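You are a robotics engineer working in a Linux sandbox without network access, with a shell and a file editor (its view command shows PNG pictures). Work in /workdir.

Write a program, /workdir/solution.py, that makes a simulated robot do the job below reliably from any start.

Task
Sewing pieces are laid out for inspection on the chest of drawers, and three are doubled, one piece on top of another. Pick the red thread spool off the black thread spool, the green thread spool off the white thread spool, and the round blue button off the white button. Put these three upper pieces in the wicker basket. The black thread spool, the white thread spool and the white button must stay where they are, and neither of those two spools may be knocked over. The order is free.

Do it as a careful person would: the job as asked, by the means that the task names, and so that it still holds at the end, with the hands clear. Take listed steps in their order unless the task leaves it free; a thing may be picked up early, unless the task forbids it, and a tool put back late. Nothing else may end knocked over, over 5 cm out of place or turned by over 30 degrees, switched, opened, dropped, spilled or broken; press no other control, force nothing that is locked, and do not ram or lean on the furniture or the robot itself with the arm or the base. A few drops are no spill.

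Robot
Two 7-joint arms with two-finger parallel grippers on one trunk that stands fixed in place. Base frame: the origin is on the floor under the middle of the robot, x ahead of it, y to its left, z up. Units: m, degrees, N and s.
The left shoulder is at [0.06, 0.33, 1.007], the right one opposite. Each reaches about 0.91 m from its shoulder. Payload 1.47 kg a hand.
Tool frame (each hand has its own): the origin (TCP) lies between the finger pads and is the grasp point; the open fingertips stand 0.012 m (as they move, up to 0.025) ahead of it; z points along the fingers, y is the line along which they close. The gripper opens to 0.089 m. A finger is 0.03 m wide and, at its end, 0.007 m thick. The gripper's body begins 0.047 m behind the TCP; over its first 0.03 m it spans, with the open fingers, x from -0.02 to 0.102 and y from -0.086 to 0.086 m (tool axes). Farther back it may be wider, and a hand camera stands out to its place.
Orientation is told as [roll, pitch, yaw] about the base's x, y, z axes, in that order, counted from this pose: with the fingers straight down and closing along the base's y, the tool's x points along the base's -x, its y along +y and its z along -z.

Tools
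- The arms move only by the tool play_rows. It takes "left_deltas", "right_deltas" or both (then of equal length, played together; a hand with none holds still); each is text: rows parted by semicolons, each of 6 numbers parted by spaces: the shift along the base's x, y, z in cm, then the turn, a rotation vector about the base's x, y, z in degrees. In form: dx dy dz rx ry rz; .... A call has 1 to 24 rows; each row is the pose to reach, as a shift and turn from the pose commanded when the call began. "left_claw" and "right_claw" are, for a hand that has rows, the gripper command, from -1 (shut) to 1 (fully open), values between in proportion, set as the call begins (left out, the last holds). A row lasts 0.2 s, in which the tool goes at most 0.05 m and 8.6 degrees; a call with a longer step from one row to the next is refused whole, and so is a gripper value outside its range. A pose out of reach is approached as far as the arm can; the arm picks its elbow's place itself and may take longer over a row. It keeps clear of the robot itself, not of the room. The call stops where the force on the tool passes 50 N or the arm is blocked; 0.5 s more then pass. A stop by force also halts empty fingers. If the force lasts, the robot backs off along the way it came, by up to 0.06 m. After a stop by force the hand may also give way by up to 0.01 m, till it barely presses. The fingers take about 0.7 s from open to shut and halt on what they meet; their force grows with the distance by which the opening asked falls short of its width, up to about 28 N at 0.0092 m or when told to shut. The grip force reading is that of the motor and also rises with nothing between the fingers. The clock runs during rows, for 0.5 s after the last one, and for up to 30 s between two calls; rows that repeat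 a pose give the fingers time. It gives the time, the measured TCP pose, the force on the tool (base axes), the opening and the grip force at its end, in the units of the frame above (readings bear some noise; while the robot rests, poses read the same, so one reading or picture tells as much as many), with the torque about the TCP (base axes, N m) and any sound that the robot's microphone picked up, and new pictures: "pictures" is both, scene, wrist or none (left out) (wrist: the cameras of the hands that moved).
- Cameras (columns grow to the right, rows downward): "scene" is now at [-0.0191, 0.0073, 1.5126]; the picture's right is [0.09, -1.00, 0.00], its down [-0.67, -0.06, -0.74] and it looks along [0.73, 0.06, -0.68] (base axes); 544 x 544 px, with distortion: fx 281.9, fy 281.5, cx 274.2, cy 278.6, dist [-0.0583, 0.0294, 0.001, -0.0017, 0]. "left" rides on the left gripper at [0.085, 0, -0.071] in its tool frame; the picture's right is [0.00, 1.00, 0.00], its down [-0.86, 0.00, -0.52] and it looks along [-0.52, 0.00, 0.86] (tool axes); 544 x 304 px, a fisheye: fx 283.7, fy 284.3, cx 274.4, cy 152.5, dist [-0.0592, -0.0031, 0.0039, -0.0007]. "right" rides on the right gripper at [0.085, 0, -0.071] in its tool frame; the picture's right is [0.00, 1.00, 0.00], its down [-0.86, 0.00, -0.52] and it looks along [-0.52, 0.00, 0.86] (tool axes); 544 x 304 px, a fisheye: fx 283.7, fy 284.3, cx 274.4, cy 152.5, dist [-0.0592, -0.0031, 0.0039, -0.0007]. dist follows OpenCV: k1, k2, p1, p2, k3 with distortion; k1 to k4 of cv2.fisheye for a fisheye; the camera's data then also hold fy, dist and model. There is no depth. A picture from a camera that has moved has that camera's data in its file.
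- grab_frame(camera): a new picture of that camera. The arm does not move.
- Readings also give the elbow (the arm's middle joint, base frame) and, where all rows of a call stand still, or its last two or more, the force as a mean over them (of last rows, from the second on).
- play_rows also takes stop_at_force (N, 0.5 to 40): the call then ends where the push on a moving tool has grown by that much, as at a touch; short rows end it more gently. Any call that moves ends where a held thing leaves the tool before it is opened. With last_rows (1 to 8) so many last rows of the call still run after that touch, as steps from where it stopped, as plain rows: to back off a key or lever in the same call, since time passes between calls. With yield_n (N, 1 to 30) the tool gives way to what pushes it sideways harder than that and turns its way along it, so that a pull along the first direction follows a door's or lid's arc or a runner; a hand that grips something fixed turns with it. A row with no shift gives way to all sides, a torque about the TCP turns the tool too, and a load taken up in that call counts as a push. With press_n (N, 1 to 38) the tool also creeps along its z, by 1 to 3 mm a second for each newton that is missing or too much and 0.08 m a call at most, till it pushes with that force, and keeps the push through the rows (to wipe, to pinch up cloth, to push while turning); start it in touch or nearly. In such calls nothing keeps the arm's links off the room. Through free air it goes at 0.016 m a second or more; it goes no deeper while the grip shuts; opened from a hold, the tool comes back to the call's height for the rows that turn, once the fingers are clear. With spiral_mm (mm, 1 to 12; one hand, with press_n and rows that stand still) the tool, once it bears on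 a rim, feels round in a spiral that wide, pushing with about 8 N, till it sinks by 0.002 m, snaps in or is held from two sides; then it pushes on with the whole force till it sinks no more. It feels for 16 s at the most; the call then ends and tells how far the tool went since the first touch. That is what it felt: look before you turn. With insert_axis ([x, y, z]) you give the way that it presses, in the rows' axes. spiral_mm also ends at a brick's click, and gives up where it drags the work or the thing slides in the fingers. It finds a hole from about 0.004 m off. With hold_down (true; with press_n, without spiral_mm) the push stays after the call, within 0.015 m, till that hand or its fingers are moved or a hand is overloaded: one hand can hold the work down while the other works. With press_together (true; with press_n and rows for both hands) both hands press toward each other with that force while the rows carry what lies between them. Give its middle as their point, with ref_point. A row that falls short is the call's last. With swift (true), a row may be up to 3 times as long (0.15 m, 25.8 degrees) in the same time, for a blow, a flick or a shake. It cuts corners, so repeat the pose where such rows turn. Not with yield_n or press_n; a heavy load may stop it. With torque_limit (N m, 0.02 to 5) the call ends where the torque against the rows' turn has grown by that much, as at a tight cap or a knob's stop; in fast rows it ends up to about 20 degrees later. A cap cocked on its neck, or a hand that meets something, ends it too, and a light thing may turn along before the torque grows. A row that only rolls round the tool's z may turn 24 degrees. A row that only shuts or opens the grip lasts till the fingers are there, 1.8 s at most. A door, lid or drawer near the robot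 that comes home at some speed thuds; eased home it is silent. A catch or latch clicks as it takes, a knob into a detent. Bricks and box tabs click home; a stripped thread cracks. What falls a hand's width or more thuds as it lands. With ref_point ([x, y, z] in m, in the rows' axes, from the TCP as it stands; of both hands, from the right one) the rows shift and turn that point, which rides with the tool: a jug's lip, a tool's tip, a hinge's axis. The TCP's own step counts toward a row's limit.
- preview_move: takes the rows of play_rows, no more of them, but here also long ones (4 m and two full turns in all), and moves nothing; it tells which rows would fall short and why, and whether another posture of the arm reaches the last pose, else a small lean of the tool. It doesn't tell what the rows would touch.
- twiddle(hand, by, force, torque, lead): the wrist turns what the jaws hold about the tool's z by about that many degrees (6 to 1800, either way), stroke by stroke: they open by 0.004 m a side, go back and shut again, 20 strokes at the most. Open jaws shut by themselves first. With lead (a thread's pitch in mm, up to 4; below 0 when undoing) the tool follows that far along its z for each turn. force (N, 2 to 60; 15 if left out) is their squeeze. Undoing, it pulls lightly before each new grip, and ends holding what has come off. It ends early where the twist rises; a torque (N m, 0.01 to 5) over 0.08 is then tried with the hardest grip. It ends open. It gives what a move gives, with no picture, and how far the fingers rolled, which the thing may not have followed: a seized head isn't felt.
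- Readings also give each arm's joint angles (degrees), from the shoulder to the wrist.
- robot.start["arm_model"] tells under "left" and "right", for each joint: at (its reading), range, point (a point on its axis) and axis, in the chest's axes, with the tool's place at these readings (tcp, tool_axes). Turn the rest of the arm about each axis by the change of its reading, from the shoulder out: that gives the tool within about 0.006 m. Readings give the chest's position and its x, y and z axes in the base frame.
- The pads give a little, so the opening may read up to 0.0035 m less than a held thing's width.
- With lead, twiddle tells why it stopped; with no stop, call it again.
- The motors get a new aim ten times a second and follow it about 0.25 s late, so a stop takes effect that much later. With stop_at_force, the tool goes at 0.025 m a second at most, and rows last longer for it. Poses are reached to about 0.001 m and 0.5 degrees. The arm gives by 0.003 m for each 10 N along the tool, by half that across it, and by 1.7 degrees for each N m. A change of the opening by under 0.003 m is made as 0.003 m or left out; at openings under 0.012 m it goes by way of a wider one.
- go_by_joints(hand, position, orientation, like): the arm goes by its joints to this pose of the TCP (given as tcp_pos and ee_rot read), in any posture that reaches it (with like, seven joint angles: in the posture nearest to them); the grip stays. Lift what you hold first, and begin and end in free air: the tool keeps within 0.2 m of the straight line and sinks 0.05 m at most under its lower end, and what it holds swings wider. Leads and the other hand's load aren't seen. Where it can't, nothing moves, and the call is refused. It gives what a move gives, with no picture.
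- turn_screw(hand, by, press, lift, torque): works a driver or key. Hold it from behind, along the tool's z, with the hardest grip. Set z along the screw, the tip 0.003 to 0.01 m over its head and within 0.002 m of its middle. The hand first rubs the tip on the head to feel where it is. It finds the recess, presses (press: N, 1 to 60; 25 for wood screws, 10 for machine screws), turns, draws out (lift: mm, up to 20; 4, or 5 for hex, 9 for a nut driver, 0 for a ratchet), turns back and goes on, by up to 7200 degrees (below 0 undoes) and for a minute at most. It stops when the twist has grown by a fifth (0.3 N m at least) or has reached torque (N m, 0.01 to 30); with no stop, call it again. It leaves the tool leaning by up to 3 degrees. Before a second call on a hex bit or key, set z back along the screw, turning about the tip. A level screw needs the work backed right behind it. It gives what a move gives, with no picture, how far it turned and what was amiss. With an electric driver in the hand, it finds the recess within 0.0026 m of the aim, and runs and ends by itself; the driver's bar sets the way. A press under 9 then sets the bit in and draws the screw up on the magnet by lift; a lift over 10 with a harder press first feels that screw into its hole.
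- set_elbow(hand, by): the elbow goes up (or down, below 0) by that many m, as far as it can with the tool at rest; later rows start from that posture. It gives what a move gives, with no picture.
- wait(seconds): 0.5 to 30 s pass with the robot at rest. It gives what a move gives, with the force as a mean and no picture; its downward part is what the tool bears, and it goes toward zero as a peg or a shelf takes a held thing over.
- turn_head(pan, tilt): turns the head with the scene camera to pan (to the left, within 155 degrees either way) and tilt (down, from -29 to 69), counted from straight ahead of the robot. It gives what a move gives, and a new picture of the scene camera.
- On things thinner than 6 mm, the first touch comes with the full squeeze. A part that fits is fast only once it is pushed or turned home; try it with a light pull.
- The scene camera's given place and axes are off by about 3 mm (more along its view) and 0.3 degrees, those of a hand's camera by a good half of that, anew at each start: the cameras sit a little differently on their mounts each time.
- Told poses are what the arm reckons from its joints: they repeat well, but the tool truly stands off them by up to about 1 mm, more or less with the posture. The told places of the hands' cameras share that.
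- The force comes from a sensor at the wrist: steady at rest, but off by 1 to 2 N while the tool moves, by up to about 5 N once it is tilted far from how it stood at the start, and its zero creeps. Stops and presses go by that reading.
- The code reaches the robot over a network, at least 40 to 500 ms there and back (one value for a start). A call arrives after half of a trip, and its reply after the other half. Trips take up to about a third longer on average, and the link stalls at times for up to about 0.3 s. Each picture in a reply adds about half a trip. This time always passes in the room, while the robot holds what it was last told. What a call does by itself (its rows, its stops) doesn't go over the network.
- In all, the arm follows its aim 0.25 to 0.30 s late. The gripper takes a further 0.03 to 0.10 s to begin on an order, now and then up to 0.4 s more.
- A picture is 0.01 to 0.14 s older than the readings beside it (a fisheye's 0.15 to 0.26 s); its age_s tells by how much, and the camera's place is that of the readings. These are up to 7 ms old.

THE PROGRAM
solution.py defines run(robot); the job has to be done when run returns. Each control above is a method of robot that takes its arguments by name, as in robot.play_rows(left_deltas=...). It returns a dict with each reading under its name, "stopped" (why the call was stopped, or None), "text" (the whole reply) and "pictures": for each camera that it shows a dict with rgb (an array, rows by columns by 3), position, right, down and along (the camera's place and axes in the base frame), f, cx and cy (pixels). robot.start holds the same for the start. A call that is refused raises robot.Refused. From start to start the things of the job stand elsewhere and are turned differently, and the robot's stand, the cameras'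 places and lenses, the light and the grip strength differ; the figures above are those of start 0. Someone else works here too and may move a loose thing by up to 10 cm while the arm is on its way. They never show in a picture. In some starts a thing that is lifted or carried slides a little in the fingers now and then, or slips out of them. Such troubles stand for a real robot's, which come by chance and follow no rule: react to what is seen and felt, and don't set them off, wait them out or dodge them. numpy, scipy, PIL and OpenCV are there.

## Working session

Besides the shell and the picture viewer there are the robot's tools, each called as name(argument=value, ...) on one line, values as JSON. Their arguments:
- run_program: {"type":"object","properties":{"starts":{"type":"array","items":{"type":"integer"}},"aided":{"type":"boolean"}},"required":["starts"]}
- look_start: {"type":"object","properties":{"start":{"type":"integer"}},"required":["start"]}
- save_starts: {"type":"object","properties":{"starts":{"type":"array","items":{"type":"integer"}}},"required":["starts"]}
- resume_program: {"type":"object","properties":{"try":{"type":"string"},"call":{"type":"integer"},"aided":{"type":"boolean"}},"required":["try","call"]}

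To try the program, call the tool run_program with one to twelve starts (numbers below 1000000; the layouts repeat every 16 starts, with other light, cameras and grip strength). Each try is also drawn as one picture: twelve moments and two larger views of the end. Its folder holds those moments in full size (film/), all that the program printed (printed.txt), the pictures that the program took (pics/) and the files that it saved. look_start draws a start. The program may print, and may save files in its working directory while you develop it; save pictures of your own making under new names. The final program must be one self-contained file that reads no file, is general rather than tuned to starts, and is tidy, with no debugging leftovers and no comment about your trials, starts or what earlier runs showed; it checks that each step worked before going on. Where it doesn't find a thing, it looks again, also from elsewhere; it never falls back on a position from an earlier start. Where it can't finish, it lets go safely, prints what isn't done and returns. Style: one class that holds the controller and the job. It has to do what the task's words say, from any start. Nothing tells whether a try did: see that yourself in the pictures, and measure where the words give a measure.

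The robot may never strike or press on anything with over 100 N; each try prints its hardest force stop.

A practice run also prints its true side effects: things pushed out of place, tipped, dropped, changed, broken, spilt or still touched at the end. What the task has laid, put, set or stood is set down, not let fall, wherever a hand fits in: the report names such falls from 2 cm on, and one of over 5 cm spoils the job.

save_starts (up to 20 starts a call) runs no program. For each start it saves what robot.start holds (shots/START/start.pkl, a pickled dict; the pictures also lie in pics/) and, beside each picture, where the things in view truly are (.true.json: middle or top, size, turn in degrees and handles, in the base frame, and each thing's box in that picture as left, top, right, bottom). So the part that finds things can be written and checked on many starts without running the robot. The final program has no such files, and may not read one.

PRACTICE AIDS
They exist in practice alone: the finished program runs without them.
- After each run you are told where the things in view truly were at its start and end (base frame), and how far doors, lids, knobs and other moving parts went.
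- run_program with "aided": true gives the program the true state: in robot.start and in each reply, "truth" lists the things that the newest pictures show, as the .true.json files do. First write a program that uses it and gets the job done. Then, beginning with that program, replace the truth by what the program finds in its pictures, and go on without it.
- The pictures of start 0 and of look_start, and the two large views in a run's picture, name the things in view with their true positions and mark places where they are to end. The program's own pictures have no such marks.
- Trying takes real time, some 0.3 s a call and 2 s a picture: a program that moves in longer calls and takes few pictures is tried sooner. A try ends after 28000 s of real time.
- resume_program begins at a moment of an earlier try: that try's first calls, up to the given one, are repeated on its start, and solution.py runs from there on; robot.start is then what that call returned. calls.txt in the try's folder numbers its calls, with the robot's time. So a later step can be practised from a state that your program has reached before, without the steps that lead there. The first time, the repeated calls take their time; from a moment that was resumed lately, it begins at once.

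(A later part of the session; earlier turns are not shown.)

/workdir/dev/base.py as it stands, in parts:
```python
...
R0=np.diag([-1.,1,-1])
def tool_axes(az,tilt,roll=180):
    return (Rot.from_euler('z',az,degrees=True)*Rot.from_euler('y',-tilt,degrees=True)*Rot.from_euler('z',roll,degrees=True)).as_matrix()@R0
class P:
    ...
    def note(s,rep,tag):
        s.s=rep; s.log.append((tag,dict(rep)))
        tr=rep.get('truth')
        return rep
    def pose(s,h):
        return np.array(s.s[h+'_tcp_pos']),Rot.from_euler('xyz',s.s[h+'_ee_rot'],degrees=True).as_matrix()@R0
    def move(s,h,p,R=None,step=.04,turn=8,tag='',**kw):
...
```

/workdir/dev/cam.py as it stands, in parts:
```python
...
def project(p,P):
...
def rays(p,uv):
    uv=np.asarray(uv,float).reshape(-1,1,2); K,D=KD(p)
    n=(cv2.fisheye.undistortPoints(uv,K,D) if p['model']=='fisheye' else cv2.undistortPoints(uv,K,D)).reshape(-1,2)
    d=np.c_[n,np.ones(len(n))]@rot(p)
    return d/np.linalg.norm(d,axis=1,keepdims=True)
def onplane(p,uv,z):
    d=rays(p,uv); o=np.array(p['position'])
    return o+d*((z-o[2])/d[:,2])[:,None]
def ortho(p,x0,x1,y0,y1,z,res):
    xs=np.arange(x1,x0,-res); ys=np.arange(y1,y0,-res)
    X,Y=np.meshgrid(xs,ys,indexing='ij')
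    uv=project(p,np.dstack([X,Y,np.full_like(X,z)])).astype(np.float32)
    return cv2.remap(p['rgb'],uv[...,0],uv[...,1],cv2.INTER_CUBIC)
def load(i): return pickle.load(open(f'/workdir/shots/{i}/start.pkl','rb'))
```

View /workdir/dev/a.png

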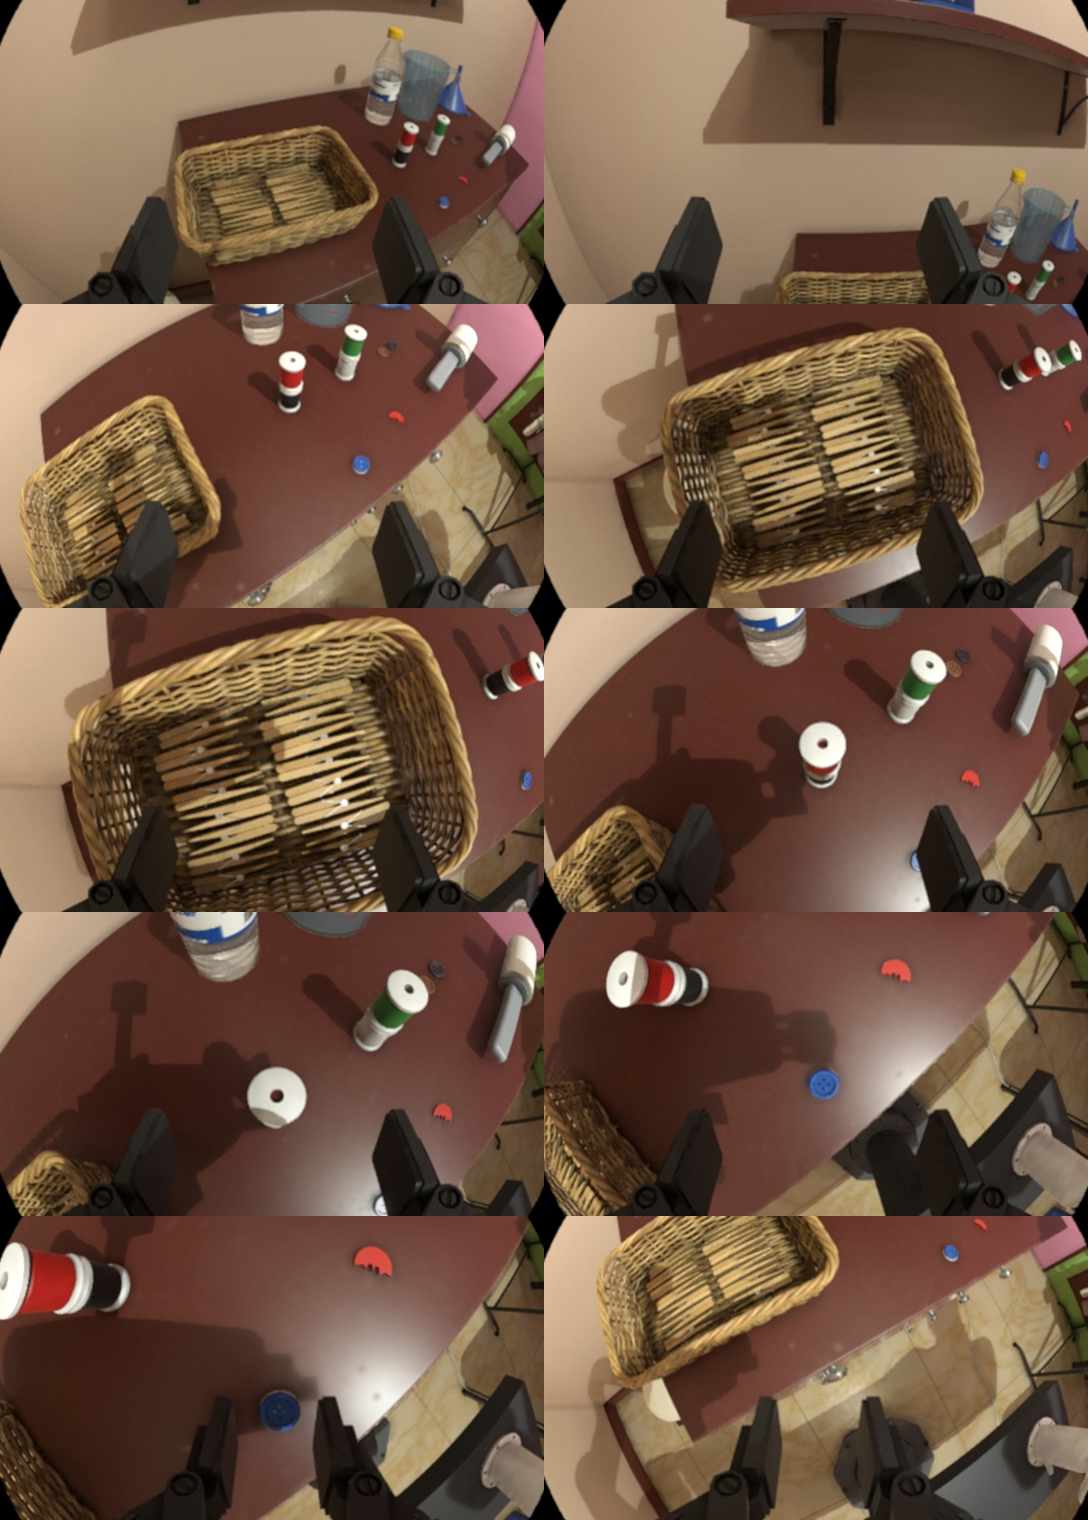

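View /workdir/dev/b.png

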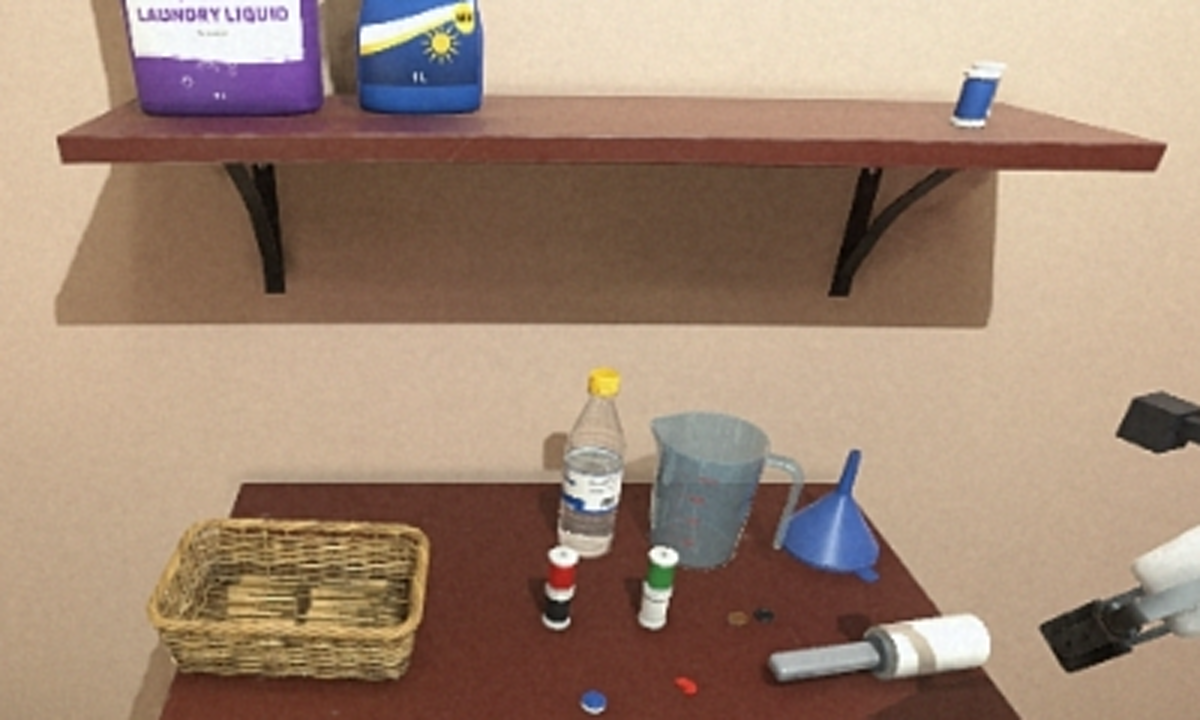

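```bash
cd /workdir/dev; cat >> cam.py <<'E'
def tri(obs):
    A=np.zeros((3,3)); b=np.zeros(3)
    for p,uv in obs:
        d=rays(p,[uv])[0]; M=np.eye(3)-np.outer(d,d); A+=M; b+=M@np.array(p['position'])
    return np.linalg.solve(A,b)
def pic(run,n,cam):
    import glob
    d=glob.glob(f'/workdir/runs/{run}*')[0]
    p=json.load(open(f'{d}/pics/{n:03d}_{cam}.json')); p['rgb']=cv2.imread(f'{d}/pics/{n:03d}_{cam}.png')[...,::-1].copy()
    return p
def save(name,rgb,k=1):
    cv2.imwrite('/workdir/dev/'+name,cv2.resize(np.ascontiguousarray(rgb[...,::-1]),None,fx=k,fy=k,interpolation=cv2.INTER_CUBIC))
E
python3 -c "
from cam import *
s=pic('002',7,'scene'); l=pic('002',9,'left')
c=tri([(s,(130+61/3-.33,100+162/3-.33)),(l,(183,17))]); print('shelf corner low',c)
d=rays(s,[(130+1158/3,100+170/3)])[0]; o=np.array(s['position']); print(o+d*(c[0]-o[0])/d[0])
print('bracket foot',tri([(s,(130+275/3,100+292/3)),(l,(829-544,124))]))
print('cap',tri([(s,(130+604/3,100+370/3)),(pic('002',8,'left'),(396,30))]))
print('chest',onplane(s,[(130+242/3,100+484/3)],.95))
for n in (13,14):
    print(project(pic('002',n,'left'),[.657,-.13,1.036]))
for n in (15,16):
    print(project(pic('002',n,'left'),[.537,-.15,.957]))
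save('a.png',np.hstack([pic('002',16,'left')['rgb'][140:300,190:370],pic('002',15,'left')['rgb'][100:260,190:370]]),3.5)
save('b.png',np.hstack([ortho(pic('002',11,'left'),.5,.8,-.03,.3,1.03,.0006),ortho(pic('002',11,'left'),.5,.8,-.03,.3,.968,.0006)]))
"

```

```text
shelf corner low [0.70196449 0.29484475 1.38940394]
[ 0.70196449 -0.59258017  1.38719686]
bracket foot [0.92714385 0.17791262 1.20710245]
cap [ 0.78946752 -0.17708241  1.16906386]
chest [[0.92469099 0.24647129 0.95      ]]
[279.72572732 136.31775013]
[274.51817357 183.75150002]
[277.74737223 173.31235737]
[279.33343824 198.60014993]
```

View /workdir/dev/a.png

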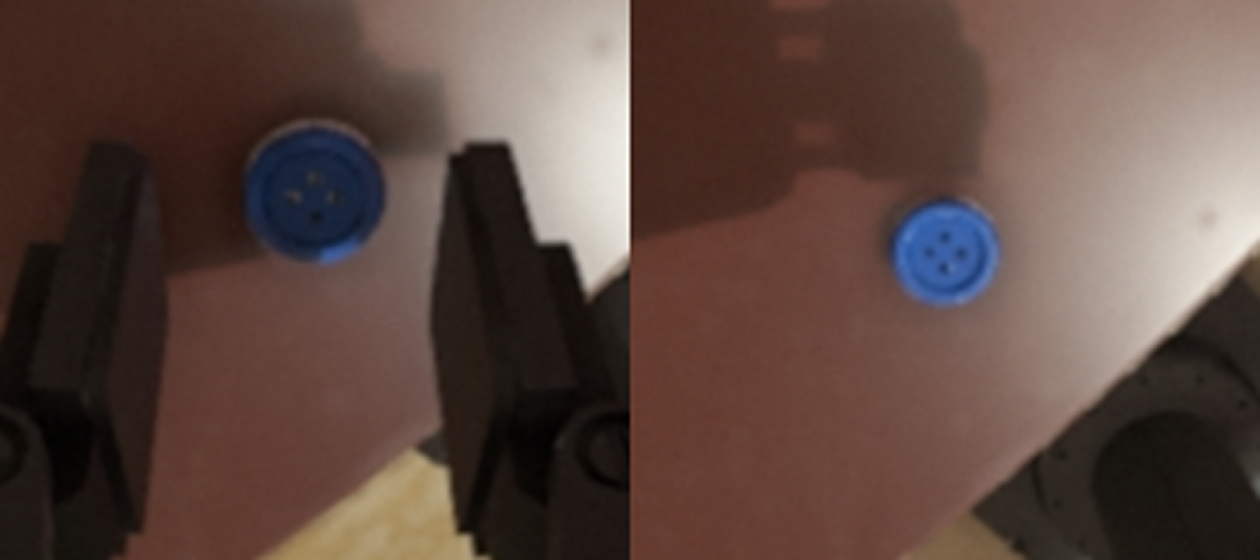

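View /workdir/dev/b.png

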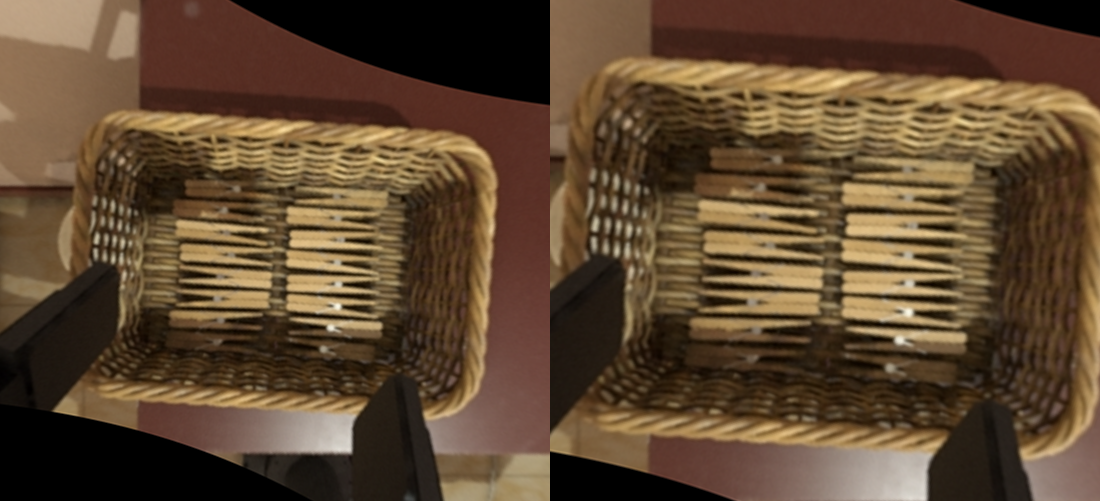

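```bash
cd /workdir/dev; cat base.py - > ../solution.py <<'E'
def claw(w): return float(np.clip(2*w/0.0888-1,-1,1))
def run(robot):
    b=P(robot)
    b.move('right',[.33,-.42,1.22],tool_axes(0,0,-80),tag='park')
    b.move('left',[.33,.40,1.22],tool_axes(0,0,80),tag='park')
    b.move('right',[.36,-.42,1.20],tool_axes(20,30),tag='park')
    b.move('left',[.36,.42,1.20],tool_axes(-20,30),tag='park')
    b.move('left',[.45,.1,1.15],tool_axes(-35,10),tag='via')
    x,y=.53,-.06
    for tilt,w in [(0,0),(0,.015),(0,.022),(0,.028),(0,.035),(0,.045),(0,.06),(0,.0888),(5,.028),(10,.028),(20,.028),(30,.028),(45,.028)]:
        R=tool_axes(-40,tilt)
        b.move('left',[x,y,.99],R,tag='above',left_claw=claw(w))
        b.note(robot.wait(seconds=.5),'w'); f0=np.array(b.s['left_contact_force'])
        rep=b.move('left',[x,y,.955],R,step=.002,tag='touch',stop_at_force=3)
        p=b.s['left_tcp_pos']; f=np.array(b.s['left_contact_force'])-f0
        if tilt==0 and w==0: print(rep['text'])
        b.note(robot.wait(seconds=.5),'w')
        print('RESULT',tilt,w,b.s['left_gripper_width'],p,f.round(1),b.s['left_tcp_pos'],(np.array(b.s['left_contact_force'])-f0).round(1),b.s['left_ee_rot'])
        b.move('left',[x,y,.99],R,tag='up')
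    b.move('left',[.60,-.085,1.09],tool_axes(-38,45),tag='red',left_claw=claw(.06))
    b.move('left',[.657,-.13,1.03],tool_axes(-38,45),tag='red',step=.015,pictures='wrist')
    rep=b.move('left',[.657,-.13,1.03],tool_axes(-38,45),tag='grip',left_claw=claw(.02),pictures='wrist')
    b.move('left',[.657,-.13,1.06],tool_axes(-38,45),tag='lift',step=.01,pictures='wrist')
    b.move('left',[.63,-.08,1.10],tool_axes(-38,45),tag='lift',pictures='both')
    b.move('left',[.64,.10,1.10],tool_axes(-20,30),tag='over',pictures='both')
    b.move('left',[.64,.10,1.02],tool_axes(-20,30),tag='in',step=.02,stop_at_force=5)
    rep=b.move('left',[.64,.10,.99],tool_axes(-20,30),tag='down',step=.002,stop_at_force=1.5,pictures='wrist')
    print(rep['text'])
    b.move('left',b.pose('left')[0],tag='open',left_claw=claw(.042),pictures='wrist')
    b.move('left',[.60,.115,1.10],tag='out',pictures='both')
    print([t for t in b.s['truth'] if 'spool' in t['name']])
    b.save()
E
```

```text
(no output)
```

run_program(starts=[0], aided=true)

```text
start 0: the program ran to its end; ended at 141 s after 80 calls; force stops 0; side effects: none; picture: runs/003_start0/film.png
truly, at the start (base frame, m): button middle [0.537, -0.15, 0.955], turned 180.0 degrees; peg basket middle [0.641, 0.134, 0.99], turned -94.0 degrees; thread spool middle [0.657, -0.13, 1.014], turned 180.0 degrees; thread spool middle [0.657, -0.23, 1.014], turned 180.0 degrees; thread spool middle [0.657, -0.13, 0.971], turned 180.0 degrees; thread spool middle [0.657, -0.23, 0.971], turned 180.0 degrees; clothes peg middle [0.626, 0.09, 0.963], turned 89.0 degrees; sprung jaw of the clothes peg middle [0.631, 0.169, 0.963], turned to -0.0 degrees (shut 0.0, open 16.0); sprung jaw of the clothes peg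 middle [0.633, 0.096, 0.963], turned to -0.0 degrees (shut 0.0, open 16.0); broken half button middle [0.559, -0.243, 0.952], turned -150.0 degrees; clothes peg middle [0.638, 0.174, 0.963], turned -94.0 degrees; clothes peg middle [0.644, 0.091, 0.963], turned 85.0 degrees; sprung jaw of the clothes peg middle [0.651, 0.096, 0.963], turned to -0.0 degrees (shut 0.0, open 16.0); clothes peg middle [0.649, 0.174, 0.963], turned 87.0 degrees; sprung jaw of the clothes peg middle [0.656, 0.179, 0.963], turned to -0.0 degrees (shut 0.0, open 16.0); clothes peg middle [0.661, 0.088, 0.963], turned 89.0 degrees
truly, at the end (base frame, m): button middle [0.537, -0.15, 0.955], turned 180.0 degrees; peg basket middle [0.641, 0.134, 0.99], turned -94.0 degrees; thread spool middle [0.628, 0.104, 0.989], turned -161.0 degrees; thread spool middle [0.657, -0.23, 1.014], turned 180.0 degrees; thread spool middle [0.657, -0.13, 0.971], turned 180.0 degrees; thread spool middle [0.657, -0.23, 0.971], turned 180.0 degrees; button middle [0.537, -0.15, 0.952], turned 180.0 degrees; clothes peg middle [0.609, 0.092, 0.963], turned 85.0 degrees; sprung jaw of the clothes peg middle [0.616, 0.097, 0.963], turned to -0.0 degrees (shut 0.0, open 16.0); clothes peg middle [0.626, 0.091, 0.963], turned 88.0 degrees; clothes peg middle [0.598, 0.089, 0.963], turned -93.0 degrees; clothes peg middle [0.582, 0.094, 0.963], turned -95.0 degrees; sprung jaw of the clothes peg middle [0.591, 0.083, 0.963], turned to -0.0 degrees (shut 0.0, open 16.0); sprung jaw of the clothes peg middle [0.574, 0.089, 0.963], turned to -0.0 degrees (shut 0.0, open 16.0); sprung jaw of the clothes peg middle [0.633, 0.097, 0.963], turned to -0.0 degrees (shut 0.0, open 16.0); clothes peg middle [0.643, 0.092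, 0.963], turned 85.0 degrees
truly, parts that move: sprung jaw of the clothes peg turns from 0 (shut) to 16 (open) degrees: -0 at the start, -0 to -0 on the way, -0 at the end; sprung jaw of the clothes peg turns from 0 (shut) to 16 (open) degrees: -0 at the start, -0 to -0 on the way, -0 at the end; sprung jaw of the clothes peg turns from 0 (shut) to 16 (open) degrees: -0 at the start, -0 to -0 on the way, -0 at the end; sprung jaw of the clothes peg turns from 0 (shut) to 16 (open) degrees: -0 at the start, -0 to -0 on the way, -0 at the end; roll of the lint roller turns from 0 (shut) to 360 (open) degrees: -0 at the start, -0 to -0 on the way, -0 at the end; sprung jaw of the clothes peg turns from 0 (shut) to 16 (open) degrees: -0 at the start, -0 to -0 on the way, -0 at the end; sprung jaw of the clothes peg turns from 0 (shut) to 16 (open) degrees: -0 at the start, -0 to -0 on the way, -0 at the end; top chest drawer slides from 0 (shut) to 343 (open) mm: 0 at the start, 0 to 0 on the way, 0 at the end
-19.1, 23.0, 11.8] [0.0, -0.3, -0.2] 0.0273 17.7
lift left t 128.3 err mm [-0.6  0.3 -0.6] deg 0.41 None [11.9, 16.7, 26.3, 96.4, -11.7, 24.0, 4.7] [0.1, -0.2, -0.1] 0.0273 17.9
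over left t 130.6 err mm [-0.3  0.   0.5] deg 0.44 None [2.3, 6.6, 20.6, 99.1, -4.3, 44.7, 4.2] [0.4, -0.1, 0.0] 0.0273 17.9
in left t 135.1 err mm [ 0.9 -0.6 -0.2] deg 0.32 None [3.0, 9.4, 19.8, 109.0, -7.2, 32.4, 6.9] [0.2, -0.1, 0.0] 0.0273 18.3
down left t 137.7 err mm [ 0.5  0.2 17.2] deg 0.28 stopped in row 9 (left hand): the force on the tool changed by as much as was asked; the commanded pose now lies on the row's line, as far along as the tool got [3.3, 10.1, 19.4, 110.2, -8.5, 30.7, 7.8] [0.3, -0.3, 0.5] 0.0273 18.4
time: 137.7
left_tcp_pos: [0.6405, 0.1002, 1.0072]
left_ee_rot: [-0.2, 29.8, 160.0]
left_contact_force: [0.3, -0.3, 0.5]
left_torque: [0.04, 0.02, 0.0]
left_gripper_width: 0.0273
left_grasp_force: 18.4
left_joint angles: [3.3, 10.1, 19.4, 110.2, -8.5, 30.7, 7.8]
left_elbow: [0.1591, 0.3069, 1.287]
right_tcp_pos: [0.3602, -0.4201, 1.1999]
right_ee_rot: [-0.4, 29.9, -160.0]
right_contact_force: [0.3, 0.1, 0.1]
right_torque: [-0.02, 0.04, -0.01]
right_gripper_width: 0.0888
right_grasp_force: 0.1
right_joint angles: [12.5, -52.0, -22.6, 125.0, -4.7, 77.2, -26.3]
right_elbow: [-0.1319, -0.393, 1.2261]
left joints allow a turn about the tool's z of: [210.0, -170.0]
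chest position: [-0.0001, -0.0002, 1.0069]
chest axes: [[1.0, 0.0, 0.0], [0.0, 1.0, 0.0], [0.0, 0.0, 1.0]]
head pan, tilt: [5.0, 42.5]
stopped in row 9 (left hand): the force on the tool changed by as much as was asked; the commanded pose now lies on the row's line, as far along as the tool got
open left t 139.3 err mm [0.1 0.  0. ] deg 0.0 None [3.3, 10.1, 19.4, 110.2, -8.6, 30.7, 7.8] [0.2, -0.1, 0.1] 0.042 0.0
out left t 141.0 err mm [-0.5 -0.5  0.1] deg 0.28 None [2.0, -2.3, 19.8, 109.1, -0.9, 43.1, 2.6] [0.5, -0.1, -0.1] 0.042 0.1
[{'name': 'thread spool', 'centre': [0.628, 0.104, 0.989], 'size': [0.028, 0.028, 0.043], 'yaw': -161.0, 'tilt': 0, 'foot_top_z': [0.968, 1.011]}, {'name': 'thread spool', 'centre': [0.657, -0.23, 1.014], 'size': [0.028, 0.028, 0.043], 'yaw': 180.0, 'tilt': 0, 'foot_top_z': [0.993, 1.036]}, {'name': 'thread spool', 'centre': [0.657, -0.13, 0.971], 'size': [0.028, 0.028, 0.043], 'yaw': 180.0, 'tilt': 0, 'foot_top_z': [0.95, 0.993]}, {'name': 'thread spool', 'centre': [0.657, -0.23, 0.971], 'size': [0.028, 0.028, 0.043], 'yaw': 180.0, 'tilt': 0, 'foot_top_z': [0.95, 0.993]}]
```

```bash
cd /workdir; grep -E "RESULT|^grip|^red|^lift" runs/003_start0/printed.txt | cut -c1-220; cd runs/003_start0/pics; python3 -c "
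import cv2,numpy as np,glob
ims=[cv2.imread(f) for f in sorted(glob.glob('*_left.png'))[1:]]
print(len(ims))
cv2.imwrite('/workdir/dev/a.png',np.vstack([np.hstack(ims[2*j:2*j+2]) for j in range(len(ims)//2)]))
"
```

```text
RESULT 0 0 0.0 [0.53, -0.0604, 0.9742] [-0.1  0.2  0.8] [0.53, -0.0604, 0.9742] [0.  0.1 0.4] [-0.1, 0.2, 140.1]
RESULT 0 0.015 0.0147 [0.5304, -0.0599, 0.9751] [-0.2 -0.1  0.4] [0.5303, -0.06, 0.9751] [ 0.  -0.2  0. ] [0.0, 0.0, 140.1]
RESULT 0 0.022 0.0221 [0.53, -0.0604, 0.9752] [0. 0. 1.] [0.53, -0.0604, 0.9752] [-0.1 -0.1  0.4] [0.0, 0.0, 140.1]
RESULT 0 0.028 0.0279 [0.5306, -0.0605, 0.975] [-0.2  0.1  0.9] [0.5306, -0.0605, 0.975] [0.1 0.  0.3] [0.0, -0.1, 140.1]
RESULT 0 0.035 0.0349 [0.5299, -0.0599, 0.9743] [-0.1  0.3  1. ] [0.5299, -0.0599, 0.9743] [0.2 0.2 0.3] [0.0, -0.1, 140.1]
RESULT 0 0.045 0.0447 [0.5306, -0.06, 0.9735] [-0.4  0.3  0.7] [0.5305, -0.0601, 0.9735] [-0.3  0.1  0.3] [0.0, -0.1, 140.1]
RESULT 0 0.06 0.0601 [0.5308, -0.0598, 0.9708] [-0.3  0.3  0.8] [0.5308, -0.0599, 0.9708] [-0.1  0.2  0.3] [0.0, -0.1, 140.1]
RESULT 0 0.0888 0.0888 [0.5304, -0.0605, 0.9675] [ 0.1 -0.6 -0.2] [0.5294, -0.0604, 0.9679] [-0.4 -1.6  0.4] [-0.2, 0.1, 139.8]
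RESULT 5 0.028 0.0275 [0.53, -0.0599, 0.9759] [0.  0.2 1. ] [0.53, -0.06, 0.9759] [-0.1  0.2  0.5] [0.0, 5.0, 140.0]
RESULT 10 0.028 0.0275 [0.5296, -0.0604, 0.9772] [-0.2  0.2  0.8] [0.5296, -0.0605, 0.9772] [-0.1  0.1  0.4] [0.0, 10.1, 140.0]
RESULT 20 0.028 0.0275 [0.5295, -0.0595, 0.9785] [-0.2  0.1  0.8] [0.5295, -0.0596, 0.9785] [0.  0.1 0.3] [0.4, 20.0, 140.2]
RESULT 30 0.028 0.0275 [0.5301, -0.0599, 0.9792] [0.2 0.  0.5] [0.5301, -0.0599, 0.9792] [0.2 0.2 0.3] [0.1, 30.1, 140.1]
RESULT 45 0.028 0.0275 [0.5301, -0.0599, 0.9782] [ 0.2 -0.3  0.9] [0.5301, -0.0598, 0.9782] [-0.1 -0.1  0.6] [-0.2, 45.0, 140.0]
red left t 121.2 err mm [ 0.1  0.2 -0.1] deg 0.29 None [13.3, 12.6, 25.8, 103.0, -11.8, 21.1, 7.8] [0.1, -0.2, 0.2] 0.0596 0.0
red left t 123.6 err mm [0.  0.1 0.2] deg 0.26 None [21.6, 29.8, 18.9, 88.3, -21.4, 18.9, 13.8] [0.1, -0.1, 0.2] 0.0596 0.1
grip left t 125.0 err mm [-0.2  0.   0.2] deg 0.18 None [21.6, 29.8, 18.9, 88.4, -21.4, 18.9, 13.8] [0.1, -0.3, 0.1] 0.0273 18.0
lift left t 126.7 err mm [-0.1 -0.1  0. ] deg 0.59 None [20.4, 28.6, 21.0, 85.6, -19.1, 23.0, 11.8] [0.0, -0.3, -0.2] 0.0273 17.7
lift left t 128.3 err mm [-0.6  0.3 -0.6] deg 0.41 None [11.9, 16.7, 26.3, 96.4, -11.7, 24.0, 4.7] [0.1, -0.2, -0.1] 0.0273 17.9
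8
```

View /workdir/dev/a.png

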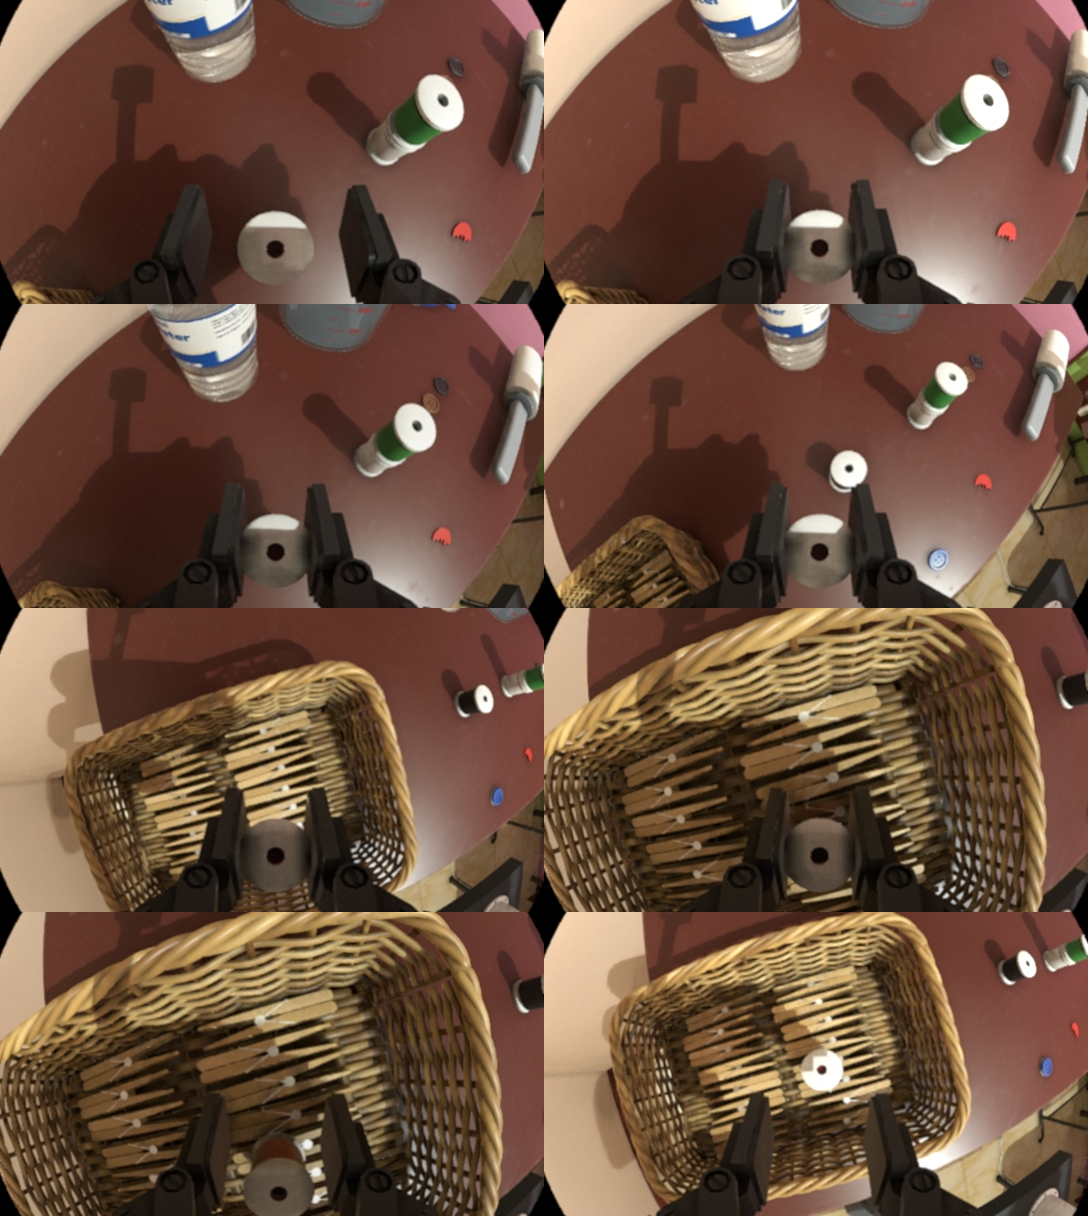

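```bash
cd /workdir/dev; cat base.py - > ../solution.py <<'E'
def claw(w): return float(np.clip(2*w/0.0888-1,-1,1))
def run(robot):
    b=P(robot)
    b.move('right',[.40,-.38,1.22],tool_axes(30,15,0),tag='park',pictures='wrist')
    b.move('left',[.35,.05,1.25],tool_axes(0,0,90),tag='park')
    b.note(robot.turn_head(pan=0,tilt=35),'scene')
    for w in (.0888,.055,.028):
        b.move('left',[.35,.0,1.28],tool_axes(0,45,180),tag='geo',left_claw=claw(w),pictures='scene')
    b.move('left',[.35,.0,1.28],tool_axes(0,45,90),tag='geo',pictures='scene')
    b.move('left',[.35,.0,1.25],tool_axes(0,0,90),tag='geo',pictures='scene')
    b.move('left',[.35,.0,1.25],tool_axes(0,0,180),tag='geo',pictures='scene')
    b.move('left',[.45,-.05,1.15],tool_axes(-45,10),tag='via')
    R=tool_axes(-60,10); z=R[:,2]
    c=np.array([.537,-.15,.9543]); g=c-z*.0251
    b.move('left',g+[0,0,.06],R,tag='hover',left_claw=claw(.032),pictures='wrist')
    b.note(robot.grab_frame(camera='right'),'g') if 0 else None
    b.move('left',g+[0,0,.012],R,tag='near',pictures='wrist')
    b.move('left',g+[0,0,-.01],R,tag='touch',step=.002,stop_at_force=2.5,pictures='wrist')
    zt=b.pose('left')[0][2]; print('touch',zt,'expected',.95+.0272-.0003)
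    g2=g.copy(); g2[2]=zt+.0003+.0043-.0026
    b.move('left',g2,R,tag='raise')
    b.move('left',g2,R,tag='grip',left_claw=claw(.012),pictures='wrist')
    b.move('left',g2+[0,0,.015],R,tag='lift',step=.005,pictures='wrist')
    b.move('left',g2+[-.01,.03,.09],R,tag='lift',step=.02,pictures='wrist')
    R=tool_axes(-20,25)
    b.move('left',[.64,.15,1.08],R,tag='over',pictures='both')
    b.move('left',[.64,.15,1.015],R,tag='in',step=.02,stop_at_force=5)
    rep=b.move('left',[.64,.15,.98],R,tag='down',step=.002,stop_at_force=1.5,pictures='wrist')
    b.move('left',b.pose('left')[0]+[0,0,.002],tag='open',left_claw=claw(.034),pictures='wrist')
    b.move('left',[.60,.165,1.10],tag='out',pictures='both')
    print([t for t in b.s['truth'] if 'button' in t['name']])
    b.save()
E
```

```text
(no output)
```

run_program(starts=[0], aided=true)

```text
start 0: the program ran to its end; ended at 52 s after 22 calls; force stops 0; side effects: none; picture: runs/004_start0/film.png
truly, at the start (base frame, m): button middle [0.537, -0.15, 0.955], turned 180.0 degrees; peg basket middle [0.641, 0.134, 0.99], turned -94.0 degrees; thread spool middle [0.657, -0.13, 1.014], turned 180.0 degrees; thread spool middle [0.657, -0.23, 1.014], turned 180.0 degrees; thread spool middle [0.657, -0.13, 0.971], turned 180.0 degrees; thread spool middle [0.657, -0.23, 0.971], turned 180.0 degrees; clothes peg middle [0.626, 0.09, 0.963], turned 89.0 degrees; sprung jaw of the clothes peg middle [0.631, 0.169, 0.963], turned to -0.0 degrees (shut 0.0, open 16.0); sprung jaw of the clothes peg middle [0.633, 0.096, 0.963], turned to -0.0 degrees (shut 0.0, open 16.0); broken half button middle [0.559, -0.243, 0.952], turned -150.0 degrees; clothes peg middle [0.638, 0.174, 0.963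], turned -94.0 degrees; clothes peg middle [0.644, 0.091, 0.963], turned 85.0 degrees; sprung jaw of the clothes peg middle [0.651, 0.096, 0.963], turned to -0.0 degrees (shut 0.0, open 16.0); clothes peg middle [0.649, 0.174, 0.963], turned 87.0 degrees; sprung jaw of the clothes peg middle [0.656, 0.179, 0.963], turned to -0.0 degrees (shut 0.0, open 16.0); clothes peg middle [0.661, 0.088, 0.963], turned 89.0 degrees
truly, at the end (base frame, m): button middle [0.649, 0.147, 0.97], turned -147.0 degrees; peg basket middle [0.641, 0.134, 0.99], turned -94.0 degrees; thread spool middle [0.657, -0.13, 1.014], turned 180.0 degrees; thread spool middle [0.657, -0.23, 1.014], turned 180.0 degrees; thread spool middle [0.657, -0.13, 0.971], turned 180.0 degrees; thread spool middle [0.657, -0.23, 0.971], turned 180.0 degrees; button middle [0.537, -0.15, 0.952], turned -180.0 degrees; sprung jaw of the clothes peg middle [0.614, 0.171, 0.963], turned to -0.0 degrees (shut 0.0, open 16.0); clothes peg middle [0.621, 0.176, 0.963], turned -91.0 degrees; clothes peg middle [0.598, 0.182, 0.963], turned 89.0 degrees; sprung jaw of the clothes peg middle [0.605, 0.187, 0.963], turned to -0.0 degrees (shut 0.0, open 16.0); sprung jaw of the clothes peg middle [0.588, 0.19, 0.963], turned to -0.0 degrees (shut 0.0, open 16.0); sprung jaw of the clothes peg middle [0.631, 0.169, 0.963], turned to -0.0 degrees (shut 0.0, open 16.0); clothes peg middle [0.581, 0.185, 0.963], turned 87.0 degrees; clothes peg middle [0.638, 0.174, 0.963], turned -94.0 degrees; clothes peg middle [0.649, 0.174, 0.963], turned 87.0 degrees
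truly, parts that move: sprung jaw of the clothes peg turns from 0 (shut) to 16 (open) degrees: -0 at the start, -0 to -0 on the way, -0 at the end; sprung jaw of the clothes peg turns from 0 (shut) to 16 (open) degrees: -0 at the start, -0 to -0 on the way, -0 at the end; sprung jaw of the clothes peg turns from 0 (shut) to 16 (open) degrees: -0 at the start, -0 to -0 on the way, -0 at the end; sprung jaw of the clothes peg turns from 0 (shut) to 16 (open) degrees: -0 at the start, -0 to -0 on the way, -0 at the end; roll of the lint roller turns from 0 (shut) to 360 (open) degrees: -0 at the start, -0 to -0 on the way, -0 at the end; sprung jaw of the clothes peg turns from 0 (shut) to 16 (open) degrees: -0 at the start, -0 to -0 on the way, -0 at the end; top chest drawer slides from 0 (shut) to 343 (open) mm: 0 at the start, 0 to 0 on the way, 0 at the end; sprung jaw of the clothes peg turns from 0 (shut) to 16 (open) degrees: -0 at the start, -0 to -0 on the way, -0 at the end
t t 19.3 err mm [-0.4 -0.8  0. ] deg 0.54 None [37.3, 4.2, 12.6, 63.7, -0.9, 111.7, -40.7] [0.4, -0.1, 0.1] 0.0279 0.0
geo left t 22.9 err mm [ 0.3  0.8 -0.6] deg 0.33 None [39.2, 4.5, 10.3, 63.3, -0.7, 112.2, 49.5] [0.1, 0.0, 0.3] 0.0279 0.1
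via left t 25.4 err mm [-0.3 -0.2  0.4] deg 0.33 None [34.9, 7.3, 10.4, 80.8, -1.5, 82.3, 0.2] [0.1, 0.0, 0.3] 0.0279 0.1
hover left t 27.6 err mm [-0.  -0.4 -0.2] deg 0.29 None [38.9, 34.4, 8.7, 60.5, -2.3, 75.5, -13.8] [0.0, -0.1, 0.3] 0.0319 0.0
near left t 29.1 err mm [-0.2  0.2  0.3] deg 0.18 None [38.6, 33.6, 8.6, 69.5, -2.6, 67.6, -13.7] [0.1, -0.1, 0.2] 0.0319 0.1
touch left t 32.0 err mm [-0.2 -0.3  7.8] deg 0.18 stopped in row 10 (left hand): the force on the tool changed by as much as was asked; the commanded pose now lies on the row's line, as far along as the tool got [38.4, 33.8, 8.7, 71.6, -2.7, 65.4, -13.7] [0.3, -0.1, 0.8] 0.0319 0.1
touch 0.9768 expected 0.9769
raise left t 33.4 err mm [ 0.7 -0.2  0. ] deg 0.52 None [38.1, 33.6, 8.9, 71.7, -2.3, 65.1, -14.5] [0.2, 0.1, 0.1] 0.0319 0.0
grip left t 34.6 err mm [-0.3  1.1  0.2] deg 0.18 None [38.4, 33.6, 8.7, 71.6, -2.6, 65.6, -13.8] [0.2, -0.1, 0.0] 0.0221 24.1
lift left t 36.3 err mm [-0.1 -0.3  0. ] deg 0.18 None [38.5, 33.8, 8.7, 68.9, -2.7, 68.0, -13.7] [0.2, 0.1, -0.1] 0.0221 23.8
lift left t 38.5 err mm [-0.3  0.1 -0.1] deg 0.18 None [36.8, 27.7, 9.1, 66.0, -1.8, 77.1, -15.1] [0.4, -0.1, 0.0] 0.0221 24.0
over left t 41.3 err mm [ 0.3  0.  -0.6] deg 0.44 None [19.7, 6.2, -3.1, 100.0, 2.8, 48.7, -5.0] [0.2, -0.3, -0.1] 0.0221 24.4
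in left t 45.2 err mm [ 0.6 -0.3  0.6] deg 0.18 None [19.5, 8.1, -2.8, 108.2, 3.0, 38.7, -4.9] [0.1, -0.3, 0.1] 0.0221 23.9
down left t 48.2 err mm [ 0.2 -0.3 16.8] deg 0.18 stopped in row 12 (left hand): the force on the tool changed by as much as was asked; the commanded pose now lies on the row's line, as far along as the tool got [19.5, 9.0, -2.7, 110.3, 3.2, 35.8, -5.1] [0.3, -0.3, 0.7] 0.0221 23.8
open left t 49.6 err mm [-0.5  0.2  0. ] deg 0.46 None [19.7, 8.9, -2.8, 110.0, 2.4, 36.3, -4.6] [0.2, -0.3, 0.0] 0.0336 0.1
out left t 51.4 err mm [-0.2  0.4  0.4] deg 0.0 None [19.3, -2.3, -2.6, 106.7, 1.3, 50.8, -4.0] [0.6, -0.5, 0.0] 0.0336 0.0
[{'name': 'button', 'centre': [0.649, 0.147, 0.97], 'size': [0.022, 0.021, 0.004], 'yaw': -147.0, 'tilt': 0, 'foot_top_z': [0.968, 0.972]}, {'name': 'button', 'centre': [0.537, -0.15, 0.952], 'size': [0.022, 0.021, 0.004], 'yaw': -180.0, 'tilt': 0, 'foot_top_z': [0.95, 0.953]}]
```

```bash
cd /workdir/dev; python3 -c "
from cam import *
from base import *
log=pickle.load(open('../runs/004_start0/log.pkl','rb'))
ims=[r['pictures']['left']['rgb'] for t,r in log[1:] if 'left' in r['pictures']]
ims=[log[1][1]['pictures']['right']['rgb']]+ims[:1]+ims[2:3]+ims[4:7]+ims[-2:]
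save('a.png',np.vstack([np.hstack(ims[2*j:2*j+2]) for j in range(len(ims)//2)]))
out=[]
for t,r in log:
    if t!='geo': continue
    p=r['pictures']['scene']; pos=np.array(r['left_tcp_pos']); R=Rot.from_euler('xyz',r['left_ee_rot'],degrees=True).as_matrix()@R0
    v=pos-p['position']; ax=1 if abs(v@R[:,0])>abs(v@R[:,1]) else 0
    A,Z=np.meshgrid(np.arange(-.12,.12,.0007),np.arange(-.33,.04,.0007))
    uv=project(p,pos+A[...,None]*R[:,ax]+Z[...,None]*R[:,2]).astype(np.float32)
    im=cv2.remap(p['rgb'],uv[...,0],uv[...,1],cv2.INTER_CUBIC)
    for a in np.arange(-.1,.11,.02):
        c=int((a+.12)/.0007); im[::3,c]=(0,255,0) if abs(a)>1e-6 else (255,0,0)
    for z in np.arange(-.32,.04,.02):
        c=int((z+.33)/.0007); im[c,::3]=(0,255,0) if abs(z)>1e-6 else (255,0,0)
    out.append(im)
save('b.png',np.vstack([np.hstack(out[:3]),np.hstack(out[3:])]))
"
```

```text
(no output)
```

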